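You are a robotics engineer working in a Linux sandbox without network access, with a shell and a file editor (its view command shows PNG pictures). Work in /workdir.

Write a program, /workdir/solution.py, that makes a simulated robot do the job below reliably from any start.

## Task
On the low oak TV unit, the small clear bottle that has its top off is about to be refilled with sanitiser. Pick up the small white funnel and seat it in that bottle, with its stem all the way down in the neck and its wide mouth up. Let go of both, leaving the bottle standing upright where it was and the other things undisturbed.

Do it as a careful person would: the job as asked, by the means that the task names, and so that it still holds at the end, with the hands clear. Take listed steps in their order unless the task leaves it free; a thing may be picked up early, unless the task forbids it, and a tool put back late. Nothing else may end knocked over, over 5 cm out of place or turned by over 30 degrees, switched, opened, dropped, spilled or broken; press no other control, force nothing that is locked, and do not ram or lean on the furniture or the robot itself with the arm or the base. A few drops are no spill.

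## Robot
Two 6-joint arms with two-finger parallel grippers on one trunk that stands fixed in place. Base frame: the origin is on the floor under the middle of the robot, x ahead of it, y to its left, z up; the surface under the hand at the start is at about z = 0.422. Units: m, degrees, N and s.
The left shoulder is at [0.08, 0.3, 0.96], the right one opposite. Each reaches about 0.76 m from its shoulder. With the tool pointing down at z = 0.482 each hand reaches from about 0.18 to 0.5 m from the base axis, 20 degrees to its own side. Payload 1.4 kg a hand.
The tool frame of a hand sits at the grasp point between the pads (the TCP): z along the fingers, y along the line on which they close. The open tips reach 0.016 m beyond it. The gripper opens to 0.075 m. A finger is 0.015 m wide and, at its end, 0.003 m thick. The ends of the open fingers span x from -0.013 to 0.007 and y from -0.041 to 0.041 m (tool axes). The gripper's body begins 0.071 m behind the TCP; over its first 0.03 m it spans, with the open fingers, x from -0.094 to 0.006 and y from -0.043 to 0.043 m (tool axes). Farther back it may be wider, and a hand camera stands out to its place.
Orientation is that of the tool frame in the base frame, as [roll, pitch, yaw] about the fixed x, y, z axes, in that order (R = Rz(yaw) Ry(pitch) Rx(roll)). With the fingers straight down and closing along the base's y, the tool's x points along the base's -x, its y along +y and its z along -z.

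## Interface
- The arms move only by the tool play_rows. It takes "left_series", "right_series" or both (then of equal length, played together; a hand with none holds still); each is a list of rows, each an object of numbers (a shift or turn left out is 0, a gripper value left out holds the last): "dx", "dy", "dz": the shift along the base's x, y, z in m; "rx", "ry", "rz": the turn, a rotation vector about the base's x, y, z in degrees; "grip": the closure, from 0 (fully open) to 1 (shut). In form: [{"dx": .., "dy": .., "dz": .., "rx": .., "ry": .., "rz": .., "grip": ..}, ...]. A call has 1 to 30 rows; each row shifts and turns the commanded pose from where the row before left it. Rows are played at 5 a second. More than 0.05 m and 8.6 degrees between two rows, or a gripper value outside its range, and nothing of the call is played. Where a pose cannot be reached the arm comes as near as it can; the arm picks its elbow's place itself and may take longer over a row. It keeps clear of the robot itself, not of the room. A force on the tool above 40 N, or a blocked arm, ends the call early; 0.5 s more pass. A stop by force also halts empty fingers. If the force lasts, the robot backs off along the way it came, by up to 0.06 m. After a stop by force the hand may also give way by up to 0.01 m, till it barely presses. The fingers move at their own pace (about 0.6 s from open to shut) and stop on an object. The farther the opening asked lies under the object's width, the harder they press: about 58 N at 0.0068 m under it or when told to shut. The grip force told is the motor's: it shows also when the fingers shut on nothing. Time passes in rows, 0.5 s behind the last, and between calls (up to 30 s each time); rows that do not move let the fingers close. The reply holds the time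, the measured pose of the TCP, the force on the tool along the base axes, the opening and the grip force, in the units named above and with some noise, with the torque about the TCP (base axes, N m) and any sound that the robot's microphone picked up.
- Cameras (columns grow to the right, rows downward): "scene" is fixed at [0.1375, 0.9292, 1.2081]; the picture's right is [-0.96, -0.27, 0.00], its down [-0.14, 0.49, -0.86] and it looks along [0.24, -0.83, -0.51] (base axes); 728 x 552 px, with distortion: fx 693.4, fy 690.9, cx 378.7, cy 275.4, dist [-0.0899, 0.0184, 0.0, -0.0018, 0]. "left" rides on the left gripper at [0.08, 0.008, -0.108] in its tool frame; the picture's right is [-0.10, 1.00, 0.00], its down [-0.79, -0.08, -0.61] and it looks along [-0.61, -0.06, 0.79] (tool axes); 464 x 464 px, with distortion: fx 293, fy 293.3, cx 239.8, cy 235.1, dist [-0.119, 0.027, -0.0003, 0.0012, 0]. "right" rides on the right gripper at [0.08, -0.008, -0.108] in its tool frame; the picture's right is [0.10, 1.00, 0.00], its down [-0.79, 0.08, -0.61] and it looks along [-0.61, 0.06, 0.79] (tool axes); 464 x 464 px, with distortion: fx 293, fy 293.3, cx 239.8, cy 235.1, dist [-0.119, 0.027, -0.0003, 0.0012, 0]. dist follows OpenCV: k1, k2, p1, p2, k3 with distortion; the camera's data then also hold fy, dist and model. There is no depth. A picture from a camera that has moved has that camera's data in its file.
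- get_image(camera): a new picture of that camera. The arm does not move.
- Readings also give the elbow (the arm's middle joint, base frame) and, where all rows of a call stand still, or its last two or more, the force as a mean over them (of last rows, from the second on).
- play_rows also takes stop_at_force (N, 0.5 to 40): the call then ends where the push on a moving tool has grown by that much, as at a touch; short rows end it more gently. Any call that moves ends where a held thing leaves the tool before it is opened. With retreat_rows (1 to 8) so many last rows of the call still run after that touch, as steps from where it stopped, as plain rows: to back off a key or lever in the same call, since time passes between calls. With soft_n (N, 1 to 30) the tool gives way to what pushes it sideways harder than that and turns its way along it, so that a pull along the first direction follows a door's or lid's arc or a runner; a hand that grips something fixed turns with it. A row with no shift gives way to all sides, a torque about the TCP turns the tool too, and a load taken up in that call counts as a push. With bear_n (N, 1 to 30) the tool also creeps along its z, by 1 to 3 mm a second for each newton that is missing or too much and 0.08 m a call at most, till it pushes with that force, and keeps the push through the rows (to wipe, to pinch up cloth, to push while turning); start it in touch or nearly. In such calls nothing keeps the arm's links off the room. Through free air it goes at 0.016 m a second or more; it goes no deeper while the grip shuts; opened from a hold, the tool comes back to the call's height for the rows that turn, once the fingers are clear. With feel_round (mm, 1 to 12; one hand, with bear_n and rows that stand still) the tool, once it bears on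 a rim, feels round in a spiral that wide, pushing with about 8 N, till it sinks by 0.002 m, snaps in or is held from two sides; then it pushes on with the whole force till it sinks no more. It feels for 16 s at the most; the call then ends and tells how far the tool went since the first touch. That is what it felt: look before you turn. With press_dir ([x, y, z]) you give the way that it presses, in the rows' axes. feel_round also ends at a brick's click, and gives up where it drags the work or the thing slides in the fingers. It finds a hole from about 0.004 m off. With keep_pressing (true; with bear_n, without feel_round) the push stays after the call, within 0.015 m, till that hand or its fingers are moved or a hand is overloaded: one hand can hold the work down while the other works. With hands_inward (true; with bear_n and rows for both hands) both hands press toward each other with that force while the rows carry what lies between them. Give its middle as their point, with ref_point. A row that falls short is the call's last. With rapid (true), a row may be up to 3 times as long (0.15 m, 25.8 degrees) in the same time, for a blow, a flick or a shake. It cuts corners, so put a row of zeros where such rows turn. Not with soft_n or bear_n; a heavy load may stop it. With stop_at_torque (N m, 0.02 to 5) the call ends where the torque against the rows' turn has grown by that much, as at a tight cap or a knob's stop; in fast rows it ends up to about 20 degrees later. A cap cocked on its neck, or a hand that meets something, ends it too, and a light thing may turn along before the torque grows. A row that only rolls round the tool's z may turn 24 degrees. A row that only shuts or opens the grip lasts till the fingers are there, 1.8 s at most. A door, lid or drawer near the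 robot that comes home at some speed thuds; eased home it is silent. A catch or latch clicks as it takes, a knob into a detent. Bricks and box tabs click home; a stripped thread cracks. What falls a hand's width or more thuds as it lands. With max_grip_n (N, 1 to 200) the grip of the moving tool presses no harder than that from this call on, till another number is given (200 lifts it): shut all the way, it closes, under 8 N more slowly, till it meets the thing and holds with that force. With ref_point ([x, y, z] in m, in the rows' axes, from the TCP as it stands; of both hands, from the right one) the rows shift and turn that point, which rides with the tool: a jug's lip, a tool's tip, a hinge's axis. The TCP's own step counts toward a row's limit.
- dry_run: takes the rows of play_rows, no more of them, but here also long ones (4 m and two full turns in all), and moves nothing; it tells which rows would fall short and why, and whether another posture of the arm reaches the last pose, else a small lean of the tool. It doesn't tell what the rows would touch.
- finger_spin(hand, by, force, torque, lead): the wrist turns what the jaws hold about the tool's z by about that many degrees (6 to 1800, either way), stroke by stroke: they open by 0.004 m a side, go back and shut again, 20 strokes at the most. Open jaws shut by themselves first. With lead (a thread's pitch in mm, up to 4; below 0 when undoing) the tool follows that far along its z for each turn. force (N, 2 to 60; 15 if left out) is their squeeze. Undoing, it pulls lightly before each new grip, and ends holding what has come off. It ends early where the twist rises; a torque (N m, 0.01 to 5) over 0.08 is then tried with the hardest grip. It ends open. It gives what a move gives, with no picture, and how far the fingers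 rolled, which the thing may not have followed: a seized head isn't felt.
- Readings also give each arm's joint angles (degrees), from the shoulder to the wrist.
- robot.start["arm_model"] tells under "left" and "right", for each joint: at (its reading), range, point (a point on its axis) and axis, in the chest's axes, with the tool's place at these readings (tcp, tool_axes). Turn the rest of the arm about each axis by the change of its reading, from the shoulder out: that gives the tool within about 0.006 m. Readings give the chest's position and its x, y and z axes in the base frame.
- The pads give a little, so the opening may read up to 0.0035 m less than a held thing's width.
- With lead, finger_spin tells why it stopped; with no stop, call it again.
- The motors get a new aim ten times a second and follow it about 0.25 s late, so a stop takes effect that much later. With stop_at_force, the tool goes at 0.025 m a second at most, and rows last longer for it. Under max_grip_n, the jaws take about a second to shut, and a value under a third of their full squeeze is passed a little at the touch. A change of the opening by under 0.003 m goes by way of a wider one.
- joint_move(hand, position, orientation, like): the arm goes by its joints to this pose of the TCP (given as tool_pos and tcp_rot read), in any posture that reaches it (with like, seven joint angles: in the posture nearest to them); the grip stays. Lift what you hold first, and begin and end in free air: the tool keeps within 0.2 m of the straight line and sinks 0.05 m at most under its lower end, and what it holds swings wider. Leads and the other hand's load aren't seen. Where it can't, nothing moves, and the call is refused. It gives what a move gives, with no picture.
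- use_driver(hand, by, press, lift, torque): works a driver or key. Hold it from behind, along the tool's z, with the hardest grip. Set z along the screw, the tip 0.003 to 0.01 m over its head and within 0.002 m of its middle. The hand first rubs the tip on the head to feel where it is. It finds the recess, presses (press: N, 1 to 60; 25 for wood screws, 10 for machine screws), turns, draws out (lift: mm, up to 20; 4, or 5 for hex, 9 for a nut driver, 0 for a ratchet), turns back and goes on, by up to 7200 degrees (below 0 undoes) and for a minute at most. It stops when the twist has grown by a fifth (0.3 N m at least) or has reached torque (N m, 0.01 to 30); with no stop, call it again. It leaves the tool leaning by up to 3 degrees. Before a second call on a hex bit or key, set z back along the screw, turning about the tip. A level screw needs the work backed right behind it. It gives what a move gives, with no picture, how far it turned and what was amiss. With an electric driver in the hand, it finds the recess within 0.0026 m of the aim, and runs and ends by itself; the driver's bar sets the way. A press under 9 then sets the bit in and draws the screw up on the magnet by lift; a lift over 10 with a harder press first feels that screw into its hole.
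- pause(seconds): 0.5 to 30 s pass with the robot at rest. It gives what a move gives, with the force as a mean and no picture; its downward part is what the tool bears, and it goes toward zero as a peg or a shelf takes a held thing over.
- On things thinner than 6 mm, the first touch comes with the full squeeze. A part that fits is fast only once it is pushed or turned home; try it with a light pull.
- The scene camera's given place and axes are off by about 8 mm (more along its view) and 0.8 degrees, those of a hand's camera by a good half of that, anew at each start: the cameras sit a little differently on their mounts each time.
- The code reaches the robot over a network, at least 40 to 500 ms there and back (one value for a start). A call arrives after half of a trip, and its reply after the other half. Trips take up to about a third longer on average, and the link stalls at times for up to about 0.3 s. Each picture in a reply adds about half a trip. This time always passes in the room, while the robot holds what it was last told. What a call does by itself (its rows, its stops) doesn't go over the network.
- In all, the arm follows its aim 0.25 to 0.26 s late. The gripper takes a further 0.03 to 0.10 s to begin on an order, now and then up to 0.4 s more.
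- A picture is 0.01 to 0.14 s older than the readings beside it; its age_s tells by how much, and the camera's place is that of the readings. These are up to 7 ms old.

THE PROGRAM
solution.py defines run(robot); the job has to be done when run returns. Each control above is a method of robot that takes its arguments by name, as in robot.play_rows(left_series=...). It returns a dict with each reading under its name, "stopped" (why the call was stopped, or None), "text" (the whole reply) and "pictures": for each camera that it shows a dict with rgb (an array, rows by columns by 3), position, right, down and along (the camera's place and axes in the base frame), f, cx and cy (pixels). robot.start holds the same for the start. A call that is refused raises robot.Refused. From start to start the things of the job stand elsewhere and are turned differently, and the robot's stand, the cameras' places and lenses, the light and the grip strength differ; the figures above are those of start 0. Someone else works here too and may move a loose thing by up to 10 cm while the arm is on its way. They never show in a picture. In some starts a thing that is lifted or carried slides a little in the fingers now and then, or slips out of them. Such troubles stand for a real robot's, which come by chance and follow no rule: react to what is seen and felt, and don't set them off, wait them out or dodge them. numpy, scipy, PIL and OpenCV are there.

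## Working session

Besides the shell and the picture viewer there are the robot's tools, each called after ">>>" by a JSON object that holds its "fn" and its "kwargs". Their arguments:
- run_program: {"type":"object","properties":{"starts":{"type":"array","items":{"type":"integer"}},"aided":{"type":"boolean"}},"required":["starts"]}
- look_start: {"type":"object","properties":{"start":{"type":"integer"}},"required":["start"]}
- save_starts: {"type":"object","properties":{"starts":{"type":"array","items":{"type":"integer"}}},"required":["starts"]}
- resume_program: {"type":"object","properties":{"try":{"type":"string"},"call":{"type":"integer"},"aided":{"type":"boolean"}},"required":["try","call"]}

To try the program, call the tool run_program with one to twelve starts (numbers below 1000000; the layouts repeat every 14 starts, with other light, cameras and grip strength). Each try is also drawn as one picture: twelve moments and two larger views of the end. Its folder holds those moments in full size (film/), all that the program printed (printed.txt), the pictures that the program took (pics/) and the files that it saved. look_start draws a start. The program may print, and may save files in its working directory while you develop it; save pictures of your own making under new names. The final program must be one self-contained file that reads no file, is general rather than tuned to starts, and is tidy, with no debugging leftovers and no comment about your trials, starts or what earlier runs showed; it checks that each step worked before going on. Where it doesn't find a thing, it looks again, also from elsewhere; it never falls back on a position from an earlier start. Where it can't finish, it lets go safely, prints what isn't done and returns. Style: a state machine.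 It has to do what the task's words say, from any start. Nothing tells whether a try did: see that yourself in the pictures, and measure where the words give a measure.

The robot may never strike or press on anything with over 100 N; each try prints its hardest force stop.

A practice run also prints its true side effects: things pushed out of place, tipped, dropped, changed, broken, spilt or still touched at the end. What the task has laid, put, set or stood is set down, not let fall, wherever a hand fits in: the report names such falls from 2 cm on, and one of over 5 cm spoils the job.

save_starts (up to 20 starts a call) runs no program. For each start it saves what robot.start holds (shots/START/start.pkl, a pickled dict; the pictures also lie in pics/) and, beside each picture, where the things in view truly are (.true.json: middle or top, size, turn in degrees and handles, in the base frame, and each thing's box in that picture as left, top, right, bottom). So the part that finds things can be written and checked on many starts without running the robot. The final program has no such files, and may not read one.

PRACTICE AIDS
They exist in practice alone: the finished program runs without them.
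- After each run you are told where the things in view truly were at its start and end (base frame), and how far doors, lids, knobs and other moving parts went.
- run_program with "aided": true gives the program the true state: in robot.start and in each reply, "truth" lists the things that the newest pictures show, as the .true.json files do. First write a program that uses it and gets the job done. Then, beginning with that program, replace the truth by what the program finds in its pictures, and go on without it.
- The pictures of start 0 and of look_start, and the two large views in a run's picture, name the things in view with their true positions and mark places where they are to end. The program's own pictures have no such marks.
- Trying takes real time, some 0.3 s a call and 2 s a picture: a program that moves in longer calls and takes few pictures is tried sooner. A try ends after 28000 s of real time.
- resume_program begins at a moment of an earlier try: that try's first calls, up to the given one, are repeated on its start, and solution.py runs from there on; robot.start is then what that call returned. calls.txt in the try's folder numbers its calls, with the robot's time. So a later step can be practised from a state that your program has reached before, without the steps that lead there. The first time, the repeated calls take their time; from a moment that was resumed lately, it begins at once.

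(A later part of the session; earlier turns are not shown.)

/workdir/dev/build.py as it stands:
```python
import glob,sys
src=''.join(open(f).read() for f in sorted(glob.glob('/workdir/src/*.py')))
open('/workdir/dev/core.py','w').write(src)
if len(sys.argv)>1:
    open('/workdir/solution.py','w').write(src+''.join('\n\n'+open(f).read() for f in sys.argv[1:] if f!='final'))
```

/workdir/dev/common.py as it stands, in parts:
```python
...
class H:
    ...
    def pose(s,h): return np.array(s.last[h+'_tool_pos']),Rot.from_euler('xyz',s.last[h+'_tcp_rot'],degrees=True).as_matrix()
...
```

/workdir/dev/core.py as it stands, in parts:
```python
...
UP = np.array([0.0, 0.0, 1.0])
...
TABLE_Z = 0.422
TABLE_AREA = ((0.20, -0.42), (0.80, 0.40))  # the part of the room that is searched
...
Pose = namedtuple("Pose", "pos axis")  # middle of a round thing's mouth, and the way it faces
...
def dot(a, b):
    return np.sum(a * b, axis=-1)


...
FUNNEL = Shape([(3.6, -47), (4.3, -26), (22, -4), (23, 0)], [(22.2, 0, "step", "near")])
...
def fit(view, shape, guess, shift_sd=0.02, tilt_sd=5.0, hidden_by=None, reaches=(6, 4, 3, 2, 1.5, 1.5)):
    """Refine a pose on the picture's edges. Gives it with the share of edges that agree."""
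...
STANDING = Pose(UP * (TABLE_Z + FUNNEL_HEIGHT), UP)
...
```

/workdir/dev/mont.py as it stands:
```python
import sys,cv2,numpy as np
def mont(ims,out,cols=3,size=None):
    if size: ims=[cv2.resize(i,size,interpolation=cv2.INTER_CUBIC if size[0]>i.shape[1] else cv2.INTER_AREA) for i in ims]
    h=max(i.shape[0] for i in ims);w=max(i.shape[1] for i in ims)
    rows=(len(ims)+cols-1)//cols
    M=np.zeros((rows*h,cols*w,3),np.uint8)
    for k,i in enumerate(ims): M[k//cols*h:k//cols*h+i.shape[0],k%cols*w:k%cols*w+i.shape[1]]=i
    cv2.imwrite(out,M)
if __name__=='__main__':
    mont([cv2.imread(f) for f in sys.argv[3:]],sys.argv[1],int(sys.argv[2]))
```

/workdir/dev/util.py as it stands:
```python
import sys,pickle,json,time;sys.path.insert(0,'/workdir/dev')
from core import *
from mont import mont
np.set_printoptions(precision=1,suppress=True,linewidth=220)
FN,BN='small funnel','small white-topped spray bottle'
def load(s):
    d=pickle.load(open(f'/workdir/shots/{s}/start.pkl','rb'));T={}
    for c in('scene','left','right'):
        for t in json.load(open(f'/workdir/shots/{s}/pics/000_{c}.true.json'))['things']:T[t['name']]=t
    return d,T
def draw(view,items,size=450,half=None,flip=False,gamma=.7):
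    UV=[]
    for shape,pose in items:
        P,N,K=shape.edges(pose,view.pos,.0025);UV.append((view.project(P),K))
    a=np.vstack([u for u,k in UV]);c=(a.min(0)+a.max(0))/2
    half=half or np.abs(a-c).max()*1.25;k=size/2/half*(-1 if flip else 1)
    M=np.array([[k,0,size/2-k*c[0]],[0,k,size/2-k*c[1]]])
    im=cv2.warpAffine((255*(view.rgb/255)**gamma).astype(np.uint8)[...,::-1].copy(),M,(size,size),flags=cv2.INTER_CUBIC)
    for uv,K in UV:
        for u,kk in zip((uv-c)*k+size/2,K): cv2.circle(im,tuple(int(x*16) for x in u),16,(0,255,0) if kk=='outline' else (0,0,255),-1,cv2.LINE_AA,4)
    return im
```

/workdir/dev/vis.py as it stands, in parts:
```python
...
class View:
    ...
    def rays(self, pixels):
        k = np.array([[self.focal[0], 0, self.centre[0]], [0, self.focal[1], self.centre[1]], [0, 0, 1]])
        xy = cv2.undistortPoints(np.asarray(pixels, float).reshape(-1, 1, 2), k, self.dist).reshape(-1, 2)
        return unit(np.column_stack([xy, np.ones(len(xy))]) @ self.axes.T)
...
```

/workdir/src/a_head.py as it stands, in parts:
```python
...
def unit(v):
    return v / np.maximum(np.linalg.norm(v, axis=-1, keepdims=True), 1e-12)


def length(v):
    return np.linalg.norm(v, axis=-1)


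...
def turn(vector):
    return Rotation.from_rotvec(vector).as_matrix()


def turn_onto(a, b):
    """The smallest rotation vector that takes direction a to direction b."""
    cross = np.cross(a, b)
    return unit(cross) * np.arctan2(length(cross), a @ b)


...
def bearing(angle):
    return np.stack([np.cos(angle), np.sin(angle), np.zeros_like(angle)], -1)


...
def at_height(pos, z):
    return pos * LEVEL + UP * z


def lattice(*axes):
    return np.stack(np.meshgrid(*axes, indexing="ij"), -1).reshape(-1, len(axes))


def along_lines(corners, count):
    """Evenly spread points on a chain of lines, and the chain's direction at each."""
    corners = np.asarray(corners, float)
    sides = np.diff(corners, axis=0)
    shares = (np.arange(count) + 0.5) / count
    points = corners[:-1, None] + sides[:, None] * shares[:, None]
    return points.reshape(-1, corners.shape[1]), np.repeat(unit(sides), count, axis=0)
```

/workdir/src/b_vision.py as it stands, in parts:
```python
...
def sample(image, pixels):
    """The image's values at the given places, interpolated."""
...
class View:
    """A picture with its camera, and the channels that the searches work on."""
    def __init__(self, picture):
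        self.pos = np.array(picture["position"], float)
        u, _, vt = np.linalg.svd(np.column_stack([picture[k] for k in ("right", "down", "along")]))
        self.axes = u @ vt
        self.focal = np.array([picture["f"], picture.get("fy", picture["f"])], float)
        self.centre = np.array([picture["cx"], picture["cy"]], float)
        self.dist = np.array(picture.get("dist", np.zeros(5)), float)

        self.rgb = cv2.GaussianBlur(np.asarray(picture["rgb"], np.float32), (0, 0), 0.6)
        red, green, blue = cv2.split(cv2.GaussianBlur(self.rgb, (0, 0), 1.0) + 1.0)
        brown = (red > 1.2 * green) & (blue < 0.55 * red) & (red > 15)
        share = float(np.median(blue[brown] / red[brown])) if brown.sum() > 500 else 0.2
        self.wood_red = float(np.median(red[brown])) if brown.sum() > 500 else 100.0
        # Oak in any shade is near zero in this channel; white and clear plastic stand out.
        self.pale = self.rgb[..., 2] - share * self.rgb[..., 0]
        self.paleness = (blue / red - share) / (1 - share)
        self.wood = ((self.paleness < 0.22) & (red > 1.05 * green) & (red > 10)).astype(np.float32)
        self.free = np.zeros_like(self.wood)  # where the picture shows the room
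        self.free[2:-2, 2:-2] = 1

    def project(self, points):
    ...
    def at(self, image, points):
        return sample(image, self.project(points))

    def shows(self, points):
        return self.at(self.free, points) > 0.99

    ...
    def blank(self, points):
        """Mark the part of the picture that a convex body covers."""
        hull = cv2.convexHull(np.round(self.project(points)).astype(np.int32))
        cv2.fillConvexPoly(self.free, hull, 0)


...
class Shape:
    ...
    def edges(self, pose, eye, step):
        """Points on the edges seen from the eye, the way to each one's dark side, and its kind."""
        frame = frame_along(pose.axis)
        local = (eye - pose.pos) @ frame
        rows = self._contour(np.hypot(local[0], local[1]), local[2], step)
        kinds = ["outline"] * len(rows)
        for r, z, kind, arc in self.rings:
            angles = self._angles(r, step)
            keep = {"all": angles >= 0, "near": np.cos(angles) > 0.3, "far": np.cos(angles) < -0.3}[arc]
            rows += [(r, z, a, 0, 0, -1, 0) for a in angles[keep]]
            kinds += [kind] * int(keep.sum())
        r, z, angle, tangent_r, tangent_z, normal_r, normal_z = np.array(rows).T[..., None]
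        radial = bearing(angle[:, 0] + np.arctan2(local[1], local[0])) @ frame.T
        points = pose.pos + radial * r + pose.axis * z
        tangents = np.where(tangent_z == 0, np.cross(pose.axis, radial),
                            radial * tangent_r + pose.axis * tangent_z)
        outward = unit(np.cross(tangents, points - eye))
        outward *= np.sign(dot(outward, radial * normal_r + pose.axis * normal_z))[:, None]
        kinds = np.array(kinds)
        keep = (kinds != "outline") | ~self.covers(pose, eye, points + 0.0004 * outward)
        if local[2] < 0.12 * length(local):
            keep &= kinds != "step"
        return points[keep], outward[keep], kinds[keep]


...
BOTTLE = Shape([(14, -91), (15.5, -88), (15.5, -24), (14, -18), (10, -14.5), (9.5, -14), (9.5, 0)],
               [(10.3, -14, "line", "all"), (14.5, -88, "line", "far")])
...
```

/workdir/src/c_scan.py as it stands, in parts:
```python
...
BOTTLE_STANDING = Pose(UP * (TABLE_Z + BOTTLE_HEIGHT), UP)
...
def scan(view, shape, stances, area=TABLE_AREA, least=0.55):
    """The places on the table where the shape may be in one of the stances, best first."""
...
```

```bash
cd /workdir; python3 - <<'E'
import re
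s=open('src/b_vision.py').read()
s=s.replace('''        if local[2] < 0.12 * length(local):
            keep &= kinds != "step"
''','''        if not 0.1 < local[2] / length(local) < 0.7 or step > 0.002:
            keep &= kinds != "step"  # too near another edge to be told from it
''')
s=s.replace('''        self.free = np.zeros_like''','''        whitish = (self.paleness > 0.6) & (red > 0.5 * self.wood_red)
        oak = np.median(self.rgb[brown], axis=0) if brown.sum() > 500 else np.array([100.0, 70.0, 20.0])
        white = np.median(self.rgb[whitish], axis=0) if whitish.sum() > 500 else np.array([100.0, 100.0, 90.0])
        # Pink is what no mix of oak and white gives.
        self.pink = (self.rgb @ unit(np.cross(oak, white)) / (length(self.rgb) + 30)).astype(np.float32)
        self.free = np.zeros_like''')
open('src/b_vision.py','w').write(s)
E
cat >> src/c_scan.py <<'E'


def cap_pinkness(view, bottle):
    """How pink it is where a cap on this bottle would be; None if that place is hidden."""
    cap = bottle.pos + lattice([-0.004, 0, 0.004], [-0.004, 0, 0.004], [-0.008, -0.003, 0.002])
    if view.shows(cap).mean() < 0.6:
        return None
    return float(np.median(view.at(view.pink, cap[view.shows(cap)])))


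def scan_pump(view):
    """The likeliest place of the tall pump bottle: a clear body on the oak under a black top."""
    places = lattice(*(np.arange(lo, hi, 0.004) for lo, hi in zip(*TABLE_AREA)), [TABLE_Z])
    brightness = view.rgb.max(axis=2) / view.wood_red
    black = ((brightness < 0.6) & (view.wood < 0.5)).astype(np.float32)
    clear = ((view.pale > 0.12 * view.wood_red) & (view.wood < 0.5)).astype(np.float32)
    places = places[view.shows(places + UP * 0.2) & (view.at(black, places + UP * 0.2) > 0.5)]

    def share(image, radius, heights):
        offsets = (bearing(np.arange(8) * np.pi / 4) * radius + UP * np.array(heights)[:, None, None]).reshape(-1, 3)
        points = places[:, None] + offsets
        seen = view.shows(points)
        return dot(view.at(image, points), seen) / np.maximum(seen.sum(axis=1), len(offsets) / 2)

    scores = (share(black, 0.011, [0.195, 0.205]) * share(black, 0.003, [0.22, 0.235])
              * share(clear, 0.018, [0.01, 0.04, 0.07, 0.1, 0.13]) * (1 - share(black, 0.03, [0.19]))
              * np.minimum(1, 2 * share(view.wood, 0.06, [0.0])))
    if scores.max(initial=0) < 0.3:
        return []
    return [(scores.max(), Pose(places[scores > 0.9 * scores.max()].mean(axis=0), UP))]


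def find_wall(views):
    """The table's far edge as (direction away from the robot, distance), or None."""
    places = lattice(np.arange(0.1, 1.0, 0.005), np.arange(-0.6, 0.5, 0.005), [TABLE_Z])
    seen = sum(view.shows(places + shift).astype(float) for view, shift in views)
    wood = sum(view.at(view.wood * view.free, places + shift) for view, shift in views) / np.maximum(seen, 1)
    places, wood = places[seen > 0], wood[seen > 0]
    best = (30, None)
    for away in bearing(np.radians(np.arange(-100, 100, 1.5))):
        distance = places @ away
        band = np.maximum(distance / 0.005, 0).astype(int)
        total, count = (np.convolve(np.bincount(band, w, 300), np.ones(4) / 4, "valid") for w in (wood, 0 * wood + 1))
        share = total / np.maximum(count, 1)
        drop = (share[:-5] - share[5:]) * np.minimum(count[:-5], count[5:])
        drop[:40] = 0
        if drop.max() > best[0]:
            best = (drop.max(), (away, (drop.argmax() + 4.5) * 0.005))
    return best[1]
E
python3 dev/build.py
cat > /tmp/t.py <<'E'
import sys;sys.path.insert(0,'/workdir/dev')
from util import *
for s in range(14):
    d,T=load(s);o=f'{s:2d}';V=[]
    for c in('scene','left','right'):
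        v=View(d['pictures'][c]);o+=' |';sh=[]
        if c!='scene':
            p=np.array(d[c+'_tool_pos']);R=Rotation.from_euler('xyz',d[c+'_tcp_rot'],degrees=True).as_matrix()
            for g in(1,-1): v.blank(np.array([(7,38*g,17),(-6,37*g,17),(7,43*g,17),(7,72*g,-62),(-60,36*g,-62)])/1000@R.T+p)
            v.blank(lattice([7,-60],[-75,75],[-62,-100])/1000@R.T+p)
        for sc,p in scan(v,BOTTLE,[BOTTLE_STANDING],least=.62):
            dd,n=min((length(np.array(t['centre'][:2])-p.pos[:2]),n) for n,t in T.items() if 'bottle' in n or n==FN)
            tag={FN:'F',BN:'B'}.get(n,'P' if 'large' in n else 'k') if dd<.045 else '?'
            if tag in'Bk': sh.append(at_height(p.pos-T[n]['centre'],0))
            k=cap_pinkness(v,p);o+=f' {tag}{k*1000:.0f}' if k is not None else f' {tag}-'
        for sc,p in scan_pump(v): o+=f' P{sc*100:.0f}{(p.pos-T["large black-topped pump bottle"]["centre"])[:2]*1000}'
        V.append((v,np.median(sh,0) if sh else np.zeros(3)))
    w=find_wall(V)
    print(o,np.degrees(np.arctan2(w[0][1],w[0][0])).round(),round(w[1],3),round(w[1]-w[0]@T["large black-topped pump bottle"]["centre"],3))
E
python3 /tmp/t.py
```

```text
 0 | B9 k50 k60 ?47 P78[ -5. -15.] | B12 k54 k58 | B10 k54 P72[ 5. 19.] -49.0 0.572 0.184
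 1 | B1 k60 k57 P41[  95.8 -101.8] | B6 k45 k59 | B13 k- P80[-3.7 -1. ] -46.0 0.578 0.179
 2 | k68 k72 P55[254.6 207.4] | k- k45 B1 | B14 P81[-13.  -1.] -48.0 0.568 0.174
 3 | B6 k66 k63 P62[ 15. -17.] | B-2 k58 | B4 k63 P82[ 9. -3.] -43.0 0.602 0.195
 4 | B8 k72 ?65 P58[16.1 29.9] | B8 k54 P30[281. 495.] | B3 ?58 k56 P96[7. 3.] -46.0 0.588 0.189
 5 | B10 k56 k79 P72[ 6.7 -1. ] | B17 k65 | k64 k60 k67 P81[-3.6  4.6] -46.0 0.588 0.187
 6 | B9 k54 k71 P87[15.3 -2.3] | B5 k- k27 | B7 k40 k52 P86[ 0. -1.] -43.0 0.598 0.191
 7 | B19 k65 k67 P79[-5. 29.] | B16 k50 k60 | B13 k59 k58 P69[-1.5 -3.5] -49.0 0.568 0.179
 8 | B13 P83[0. 5.] | k- k59 | B10 P72[-1.5  2. ] -44.0 0.598 0.194
 9 | B11 k70 ?64 | B10 k75 | B11 k78 ?62 P36[-37.  -4.] -49.0 0.552 0.167
10 | B12 P73[-1. 46.] | k39 k43 | B9 k65 ?- k- P85[ 1.4 -2. ] -44.0 0.642 0.19
11 | B25 k67 k84 ?23 P56[12.3 25.7] | k62 k57 P38[ 45.7 413.7] | B16 k65 k55 P86[ 0.3 -5. ] -43.0 0.598 0.19
12 | B-3 k53 P80[ 3.6 24.6] | B-4 k52 k49 | k69 B1 P73[-14.7  -2.3] -44.0 0.588 0.184
13 | k74 B15 ?69 P76[-1. -1.] | ?49 k- P50[15. -5.] | B12 k23 P75[1. 6.] -48.0 0.628 0.183
```

```bash
cd /workdir; cat > src/d_arm.py <<'E'


# ---------------------------------------------------------------- the arms

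GRIP_POINT = np.array([-0.005, 0.0, 0.003])  # where the funnel's mouth is held, in the tool frame
GRIP_FORCE = 6
ROW_TIME = 0.2

# One finger in the tool frame, in mm, with y counted outward from its pad.
FINGER_EDGES = (
    [(-4.2, 0, 15), (-9.7, 0, 9), (-16.9, 0, 0), (-23, 0, -9), (-29.2, 0, -19), (-35.2, 0, -28)],
    [(7, 4.5, 13), (7, 6, 5), (7, 7.5, -5), (7, 10.7, -15), (7, 15, -25), (7, 19.1, -35)],
)
FINGER_HULL = np.array([(7, 0, 16), (-5, 0, 16), (7, 4, 15), (7, 0, -62), (7, 35, -62), (-55, 0, -62)]) / 1000
FINGER_FRAME = np.vstack([FINGER_HULL[:3] * 1000] + [along_lines(chain, 4)[0] for chain in (
    [(7, 0, -62), (7, 0, 16), (-5, 0, 16), (-35, 0, -28), (-60, 0, -50), (-94, 0, -60), (-94, 20, -60),
     (-40, 35, -62), (7, 35, -62), (7, 17, -30), (7, 4, 15)],
    [(-40, 35, -62), (-20, 12, -20)])]) / 1000
# Balls (x, y, z, radius) round the gripper's body, its shaft, and the camera on its stalk.
HAND_BALLS = np.array(
    [(x, y, -86, 17) for x in (-8, -43, -80) for y in (-30, 0, 30)]
    + [(-43, 0, z, 31) for z in (-120, -150, -180)]
    + [(x, 0, -126, 9) for x in (0, 20, 40, 60)] + [(86, 0, -116, 24)]) / 1000


def both_fingers(points, gap):
    moved = points + [0, gap / 2, 0]
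    return np.stack([moved, moved * [1, -1, 1]])


class Stopped(Exception):
    """A move was ended early by the robot."""


class Arm:
    """One arm: its kinematics, and moves that allow for the friction in its joints.

    Joint angles here are: bearing, upper arm from the vertical, elbow's bend, wrist's bend,
    wrist's side bend and roll. Tool axes are the true ones, which differ from those read by `skew`.
    """

    USUAL_LAG = np.radians([0.1, 0.75, 0.3, 0.45, 0.2, 0.3])  # a joint stops this far short of its aim

    def __init__(self, robot, name):
        self.robot, self.name = robot, name
        model = robot.start["arm_model"][name]
        moving = [0, 1, 3, 4, 5, 6]
        chest = np.array(robot.start["chest position"])
        points, tcp = np.array(model["point"])[moving] + chest, np.array(model["tcp"]) + chest
        tool = Rotation.from_matrix(np.array(model["tool_axes"]).T).as_matrix()
        wrist = points[5] + tool[:, 2] * ((points[4] - points[5]) @ tool[:, 2])
        self.base = at_height(points[0], points[1, 2])
        self.links = length(np.diff([self.base, *points[1:4], wrist], axis=0))
        self.wrist = (wrist - tcp) @ tool
        self.skew = np.eye(3)
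        at = self.solve(tcp, tool)[0]
        signs = np.sign(dot(self.chain(at)[3], np.array(model["axis"])[moving]))
        spans = np.radians(np.array(model["range"]) - np.array(model["at"])[:, None])[moving]
        self.limits = np.sort(at[:, None] + signs[:, None] * spans).T
        self.lag = np.array([-self.USUAL_LAG, self.USUAL_LAG])
        self.mount = None  # how far the camera sits from its given place, in the tool frame
        self.finger_views = []
        self.read(robot.start)
        self.aim = self.joints

    def read(self, reply):
        self.pos = np.array(reply[self.name + "_tool_pos"], float)
        self.read_rot = Rotation.from_euler("xyz", reply[self.name + "_tcp_rot"], degrees=True).as_matrix()
        self.gap = reply[self.name + "_finger_gap"]
        self.joints = self.solve(self.pos, self.rot)[0]

    @property
    def rot(self):
        return self.read_rot @ self.skew

    def solve(self, pos, rot):
        """Joint angles for tool poses, and the reach that is left at each."""
        rot = rot @ self.skew.T
        wrist = pos + rot @ self.wrist - self.base
        around = np.arctan2(wrist[..., 1], wrist[..., 0])
        ahead, side = bearing(around), bearing(around + np.pi / 2)
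        z = rot[..., 2]
        pitch = np.arctan2(dot(z, ahead), z[..., 2]) % (2 * np.pi)
        side_bend = np.arcsin(np.clip(dot(z, side), -1, 1))
        level_y = unit(side - z * dot(z, side)[..., None])
        roll = np.arctan2(dot(np.cross(level_y, rot[..., 1]), z), dot(level_y, rot[..., 1]))
        offset, upper, fore, last = self.links
        out = dot(wrist, ahead) - offset - last * np.sin(pitch)
        rise = wrist[..., 2] - last * np.cos(pitch)
        span = np.hypot(out, rise)
        elbow = np.arccos(np.clip((span ** 2 - upper ** 2 - fore ** 2) / (2 * upper * fore), -1, 1))
        shoulder = np.arctan2(out, rise) - np.arctan2(fore * np.sin(elbow), upper + fore * np.cos(elbow))
        joints = np.stack([around, shoulder, elbow, pitch - shoulder - elbow, side_bend, roll], -1)
        return joints, upper + fore - span

    def chain(self, joints):
        """Tool position and axes as they would be read, then the joints' places and axes."""
        around, shoulder, elbow, bend, side_bend, roll = np.moveaxis(joints, -1, 0)[..., None]
        ahead, side = bearing(around[..., 0]), bearing(around[..., 0] + np.pi / 2)
        places = [self.base + 0 * ahead]
        for link, pitch in zip(self.links, (np.pi / 2, shoulder, shoulder + elbow, shoulder + elbow + bend)):
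            way = ahead * np.sin(pitch) + UP * np.cos(pitch)
            places.append(places[-1] + link * way)
        z = way * np.cos(side_bend) + side * np.sin(side_bend)
        level_y = side * np.cos(side_bend) - way * np.sin(side_bend)
        y = level_y * np.cos(roll) + np.cross(z, level_y) * np.sin(roll)
        rot = np.stack([np.cross(y, z), y, z], -1)
        axes = [UP + 0 * ahead, side, side, side, np.cross(way, side), z]
        return places[-1] - rot @ self.wrist, rot, np.stack(places + places[-1:], -2), np.stack(axes, -2)

    def can_take(self, joints, spare):
        margin = np.radians(4)
        return (spare > 0.002) & np.all((joints > self.limits[0] + margin) & (joints < self.limits[1] - margin), -1)

    def balls(self, joints, gap):
        """Centres and radii of balls that cover the fingers, the hand and the forearm."""
        pos, rot, places, axes = self.chain(joints)
        fingers = both_fingers(FINGER_FRAME, gap).reshape(-1, 3)
        hand = pos[..., None, :] + np.vstack([fingers, HAND_BALLS[:, :3]]) @ np.swapaxes(rot @ self.skew, -1, -2)
        elbow, bend, wrist = (places[..., k, :] for k in (2, 3, 4))
        motor = wrist - 0.058 * axes[..., 4, :]
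        links = [motor, (motor + bend) / 2] + [bend + (elbow - bend) * share for share in (0, 0.2, 0.4, 0.6)]
        radii = np.r_[np.zeros(len(fingers)), HAND_BALLS[:, 3], np.full(len(links), 0.045)]
        return np.concatenate([hand, np.stack(links, -2)], -2), radii

    def line(self, pos, rot, start=None):
        """Joint angles along a straight move, and whether the arm can make it."""
        start_pos, start_rot = start or (self.pos, self.rot)
        shares = np.linspace(0, 1, 9)[:, None]
        rots = turn(shares * Rotation.from_matrix(rot @ start_rot.T).as_rotvec()) @ start_rot
        joints, spare = self.solve(start_pos + shares * (pos - start_pos), rots)
        return joints, self.can_take(joints, spare)[1:].all()

    def play(self, rows, **options):
        for first in range(0, len(rows), 30):
            reply = self.robot.play_rows(**{self.name + "_series": rows[first:first + 30]}, **options)
            self.read(reply)
            if reply["stopped"]:
                self.aim = self.joints
                raise Stopped(reply["stopped"])

    def follow(self, path, speed):
        """Move along a path of joint angles, aiming each joint ahead by what it will lag."""
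        path = np.vstack([self.joints, path])
        pos, rot = self.chain(path)[:2]
        turned = Rotation.from_matrix(rot[1:] @ np.swapaxes(rot[:-1], -1, -2)).magnitude()
        times = np.r_[0, np.cumsum(np.maximum(length(np.diff(pos, axis=0)) / speed, turned / np.radians(25)))]
        moments = np.linspace(0, times[-1], 2 + int(times[-1] / ROW_TIME))
        steps = np.column_stack([np.interp(moments, times, angles) for angles in path.T])
        aims, lead = [self.aim], self.aim - self.joints
        for before, after in zip(steps, steps[1:]):
            lead = np.clip(lead + np.clip(6 * (after - before), -self.USUAL_LAG * 2, self.USUAL_LAG * 2), *self.lag)
            aims.append(after + lead)
        pos, rot = self.chain(np.array(aims))[:2]
        turns = Rotation.from_matrix(rot[1:] @ np.swapaxes(rot[:-1], -1, -2)).as_rotvec(degrees=True)
        rows = [dict(zip(("dx", "dy", "dz", "rx", "ry", "rz"), row))
                for row in np.hstack([np.diff(pos, axis=0), turns]).tolist()]
        self.aim = aims[-1]
        self.play(rows + [{"dx": 0.0}] * 2)
        pressed = (lead == self.lag) & (np.abs(steps[-1] - steps[-2]) > 1e-4)
        self.lag += 0.6 * pressed * (self.aim - self.joints - self.lag)
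        self.lag = np.clip(self.lag, [-2.5, -0.4] * self.USUAL_LAG[:, None].T.T.reshape(-1, 1).T.T @ np.eye(2) if False else
                           np.outer([-2.5, 0.0], self.USUAL_LAG), np.outer([0.0, 2.5], self.USUAL_LAG))

    def move(self, pos, rot=None, speed=0.04):
        path, possible = self.line(pos, self.rot if rot is None else rot)
        if possible:
            self.follow(path, speed)
        return possible

    def trim(self, point, target, tolerance=0.0005):
        """Bring a point that rides with the tool over a target, by the wrist, which sticks least."""
        local = (point - self.pos) @ self.rot
        for _ in range(6):
            point = self.pos + self.rot @ local
            miss = (target - point)[:2]
            if length(miss) < tolerance:
                break
            places, axes = self.chain(self.joints)[2:]
            reach = np.cross(axes[3:5], point - places[3:5])[:, :2]
            change = np.linalg.solve(reach @ reach.T + 4e-4 * np.eye(2), reach @ miss)
            self.follow(self.joints + np.r_[0, 0, 0, change, 0], 0.02)

    def set_fingers(self, closure):
        self.play([{"grip": closure}] + [{"dx": 0.0}] * 3, max_grip_n=GRIP_FORCE)

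    def look(self, picture=None):
        """A picture from this hand, with the camera put where it truly is and the hand blanked."""
        view = View(picture or self.robot.get_image(camera=self.name)["pictures"][self.name])
        view.pos, view.axes = (view.pos - self.pos) @ self.read_rot, self.read_rot.T @ view.axes
        if self.gap > 0.06 and len(self.finger_views) < 4:
            self.finger_views.append(finger_scores(view, self.gap))
            scores = np.sum(self.finger_views, axis=0)
            self.mount = MOUNT_SHIFTS[scores > scores.max() - 0.01 * len(self.finger_views)].mean(axis=0)
        view.pos = view.pos + self.mount
        for finger in both_fingers(FINGER_HULL, self.gap):
            view.blank(finger)
        view.blank(lattice([0.007, -0.06], [-0.075, 0.075], [-0.062, -0.1]))
        view.pos, view.axes = self.pos + self.rot @ view.pos, self.rot @ view.axes
        return view

    def level(self, view, upright):
        """Correct the tool's axes and the view by the seen axis of something that stands upright."""
        fix = turn(turn_onto(upright, UP))
        self.skew = self.read_rot.T @ fix @ self.rot
        view.pos, view.axes = self.pos + fix @ (view.pos - self.pos), fix @ view.axes
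        return lambda pose: Pose(self.pos + fix @ (pose.pos - self.pos), fix @ pose.axis)


MOUNT_SHIFTS = lattice(np.arange(-10, 10.1, 1), np.arange(-8, 8.1, 0.5), np.arange(-13, 13.1, 1)) / 1000


def finger_scores(view, gap):
    """How well the fingers' edges fit a picture, given in the tool frame, for each shift of the camera."""
    brightness = view.rgb.mean(axis=2)
    scores = 0
    for edge, outward in zip(FINGER_EDGES, (-1, 1)):
        for points, side in zip(both_fingers(along_lines(edge, 2)[0] / 1000, gap), (1, -1)):
            pixels = view.project(points - MOUNT_SHIFTS[:, None])
            across = unit(view.project(points + [0, 0.001 * side * outward, 0]) - view.project(points))
            inner, outer = sample(view.rgb, pixels - across), sample(view.rgb, pixels + across)
            dark = (sample(brightness, pixels - 4 * across) < 90) & (sample(view.wood, pixels - 4 * across) < 0.5)
            contrast = length(outer - inner)
            scores += (dark * contrast / (contrast + 25)).mean(axis=1) / 4
    return scores - 0.01 * dot(MOUNT_SHIFTS, MOUNT_SHIFTS) / 0.006 ** 2
E
python3 - <<'E'
s=open('/workdir/src/d_arm.py').read()
a=s.index('        self.lag = np.clip(self.lag, [-2.5');b=s.index('    def move(')
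s=s[:a]+'        self.lag = np.clip(self.lag, np.outer([-2.5, 0], self.USUAL_LAG), np.outer([0, 2.5], self.USUAL_LAG))\n\n'+s[b:]
open('/workdir/src/d_arm.py','w').write(s)
E
python3 dev/build.py
cat > /tmp/t.py <<'E'
import sys;sys.path.insert(0,'/workdir/dev')
from util import *
class R: pass
ims=[]
for s in range(14):
    d,T=load(s);r=R();r.start=d;o=f'{s:2d}'
    for h in('left','right'):
        a=Arm(r,h);t0=time.time();v=a.look(d['pictures'][h])
        if s==0: print(a.links,np.degrees(a.limits),np.degrees(a.joints),(a.chain(a.joints)[0]-a.pos)*1000,a.chain(a.joints)[3][4],time.time()-t0)
        o+=f' | m{a.mount*1000} {a.finger_views[0].max():.2f}'
        if s==0 and h=='left':
            from vis import View as V0
            for px in((45,330),(448,331)):
                ray=V0(d['pictures'][h]).rays([px])[0]@a.rot;c=(v.pos-a.pos)@a.rot;print((c+ray*(.007-c[0])/ray[0])*1000)
        F=[fit(v,BOTTLE,p,reaches=(3,2,1.5,1.5)) for sc,p in scan(v,BOTTLE,[BOTTLE_STANDING],least=.65)]
        F=[p for p,q in F if q>.7]
        if not F: continue
        o+=' '+''.join(str(np.degrees(p.axis[:2])) for p in F)
        a.level(v,unit(np.mean([p.axis for p in F],0)))
        for sc,p in scan(v,FUNNEL,[STANDING],least=.65): o+=f' F{sc:.2f}{(p.pos-T[FN]["centre"])[:2]*1000}'
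    print(o)
E
python3 /tmp/t.py
```

```text
[0.  0.3 0.3 0.1] [[-173.   -88.   -11.7  -74.2  -88.  -118. ]
 [ 148.   118.   161.3  101.8   88.   118. ]] [-1.3 42.3 74.9 62.4 -0.4 -0.9] [ 0.  0. -0.] [ 1. -0.  0.] 0.13370561599731445
[  7.  -63.  -60.2]
[  7.   60.7 -68.9]
[0.  0.3 0.3 0.1] [[-148.   -88.   -11.8  -74.2  -88.  -118. ]
 [ 173.   118.   161.2  101.8   88.   118. ]] [31.1 50.5 73.7 55.5 -0.3 30.8] [0. 0. 0.] [0.9 0.5 0. ] 0.09449172019958496
 0 | m[ 1.  1. -5.] 0.62 [ 1.1 -0.7][ 2.4 -1. ][ 3.2 -1.5] F0.84[ 15.3 -17. ] | m[ 3.  -0.5 -4.5] 0.63 [-4.3 -0.9][-2.1 -0.1] F0.91[ 7.4 21.5]
 1 | m[-2.  -0.5  3. ] 0.70 [ 0.8 -1.1][ 3.1 -0.7][ 4.2 -0.5] F0.82[ 4.3 -9.1] | m[ 5.  -1.5 -6.5] 0.59 [0.3 0.9][2.6 2.6]
 2 | m[1.  1.5 3. ] 0.67 [ 3.1 -2. ][ 4.1 -1.2] F0.95[ 5.1 -2.6] | m[ 5.   1.3 -3.7] 0.57 [ 2.8 -1.1] F0.93[ 11.5 -11.1]
 3 | m[-7.  -0.5  1. ] 0.61 [2.8 0.4][2.8 0.1] F0.91[-5.3 -9.4] | m[0.  1.  0.5] 0.55 [-0.8  3.8][1.6 4.3] F0.80[ 4.6 19.8]
 4 | m[7.6 3.5 3.8] 0.41 [-2.5  0.4][-3.1  1.1] F0.98[ -7.9 -13.5] F0.68[-123.9   -6.8] | m[-2.  -3.5  5. ] 0.50 [-0.7  0.2][3.9 1.4][3.2 2.2] F0.82[28.5 19.2]
 5 | m[-1.  -2.   2.5] 0.64 [-4.5 -1.2][-0.2 -5.5][-1.1 -4.5] F0.93[-3.1 -5.2] | m[-2.5 -4.   5.5] 0.61 [1.6 2.8]
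 6 | m[ 1.  -0.5 -0.5] 0.63 [ 0.8 -1.4][ 1.5 -2.2][ 2.1 -0.9] F0.80[-1.6 -3.5] | m[ 7.  -6.  -4.5] 0.53 [1. 3.][2.6 3.8] F0.68[-0.9 10.4]
 7 | m[1.  2.5 5. ] 0.55 [1.4 0.8][1.3 1.5][2.7 0. ] F0.83[  7.9 -21.4] | m[0.5 6.5 0. ] 0.57 [-1.8  0.8][1.5 1.3][2.6 2. ] F0.94[35.2  3.6]
 8 | m[ 5.5 -0.8 -6. ] 0.62 [-0.7  0.3][-3.1  0.7] F0.85[  2.5 -11.3] | m[-2.5  2.5  3. ] 0.59 [-0.5  0.3] F0.83[1.9 8.5]
 9 | m[ 1.   1.  -0.5] 0.62 [ 1.9 -0.1][1.2 1.1] F0.96[3.8 7.6] | m[-2.  -0.5 -2. ] 0.68 [ 2.7 -0.1][ 4.2 -0.7][ 3.8 -0.7]
10 | m[-1.   0.5  5. ] 0.67 [ 0.2 -2.2][ 1. -4.] F0.80[ -4.9 -18.1] | m[ 4.  -1.5  0.5] 0.71 [0.6 2.6][2.1 4. ] F0.88[ 6.4 16.3] F0.76[214.9 293.3]
11 | m[-4.  -1.5  0.5] 0.67 [ 3.7 -1.2][ 2.8 -1.3] F0.99[ 8.2 -1.7] | m[ 6.3 -1.   0. ] 0.57 [2.3 2.2][4.4 4.7]
12 | m[ 8.5  4.6 -8.2] 0.51 [ 2.1 -0.2][3.3 0.7][3.1 0.6] F0.82[-6.3 -7.6] | m[-6.  -1.   0.5] 0.56 [4.9 1.8][2.4 2.2]
13 | m[ 9.   6.  -8.5] 0.63 [-0.5  1.8][-0.6  1.5] F0.92[ 10.4 -11.6] | m[ 1.  1. -5.] 0.65 [-1.2 -0.3][1.2 0.7] F0.93[18.8  4.1]
```

```bash
cd /workdir; ls -la . src dev runs
```

```text
.:
total 52
drwxr-xr-x  8 agent agent  4096 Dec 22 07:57 .
drwxr-xr-x 22 root  root   4096 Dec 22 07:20 ..
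drwxr-xr-x  2 agent agent  4096 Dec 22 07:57 dev
drwxr-xr-x  2 agent agent  4096 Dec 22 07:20 pics
drwxr-xr-x  5 agent agent  4096 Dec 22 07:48 runs
drwxr-xr-x 16 agent agent  4096 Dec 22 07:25 shots
-rw-r--r--  1 agent agent 14602 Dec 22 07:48 solution.py
drwxr-xr-x  2 agent agent  4096 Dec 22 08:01 src
drwxr-xr-x  3 agent agent  4096 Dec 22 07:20 start0

dev:
total 72
drwxr-xr-x 2 agent agent  4096 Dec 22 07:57 .
drwxr-xr-x 8 agent agent  4096 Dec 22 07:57 ..
-rw-r--r-- 1 agent agent   271 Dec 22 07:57 build.py
-rw-r--r-- 1 agent agent  1833 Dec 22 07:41 common.py
-rw-r--r-- 1 agent agent 31052 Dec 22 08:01 core.py
-rw-r--r-- 1 agent agent  1505 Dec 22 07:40 kin.py
-rw-r--r-- 1 agent agent   549 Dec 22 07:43 mont.py
-rw-r--r-- 1 agent agent  1129 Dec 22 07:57 util.py
-rw-r--r-- 1 agent agent  8593 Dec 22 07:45 vis.py

runs:
total 20
drwxr-xr-x 5 agent agent 4096 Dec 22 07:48 .
drwxr-xr-x 8 agent agent 4096 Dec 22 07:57 ..
drwxr-xr-x 4 agent agent 4096 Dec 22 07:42 002_start0
drwxr-xr-x 4 agent agent 4096 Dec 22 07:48 003_start0
drwxr-xr-x 4 agent agent 4096 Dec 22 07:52 004_start0

src:
total 44
drwxr-xr-x 2 agent agent  4096 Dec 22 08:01 .
drwxr-xr-x 8 agent agent  4096 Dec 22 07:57 ..
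-rw-r--r-- 1 agent agent  2361 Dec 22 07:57 a_head.py
-rw-r--r-- 1 agent agent 12050 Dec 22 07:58 b_vision.py
-rw-r--r-- 1 agent agent  4489 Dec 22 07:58 c_scan.py
-rw-r--r-- 1 agent agent 12152 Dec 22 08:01 d_arm.py
```

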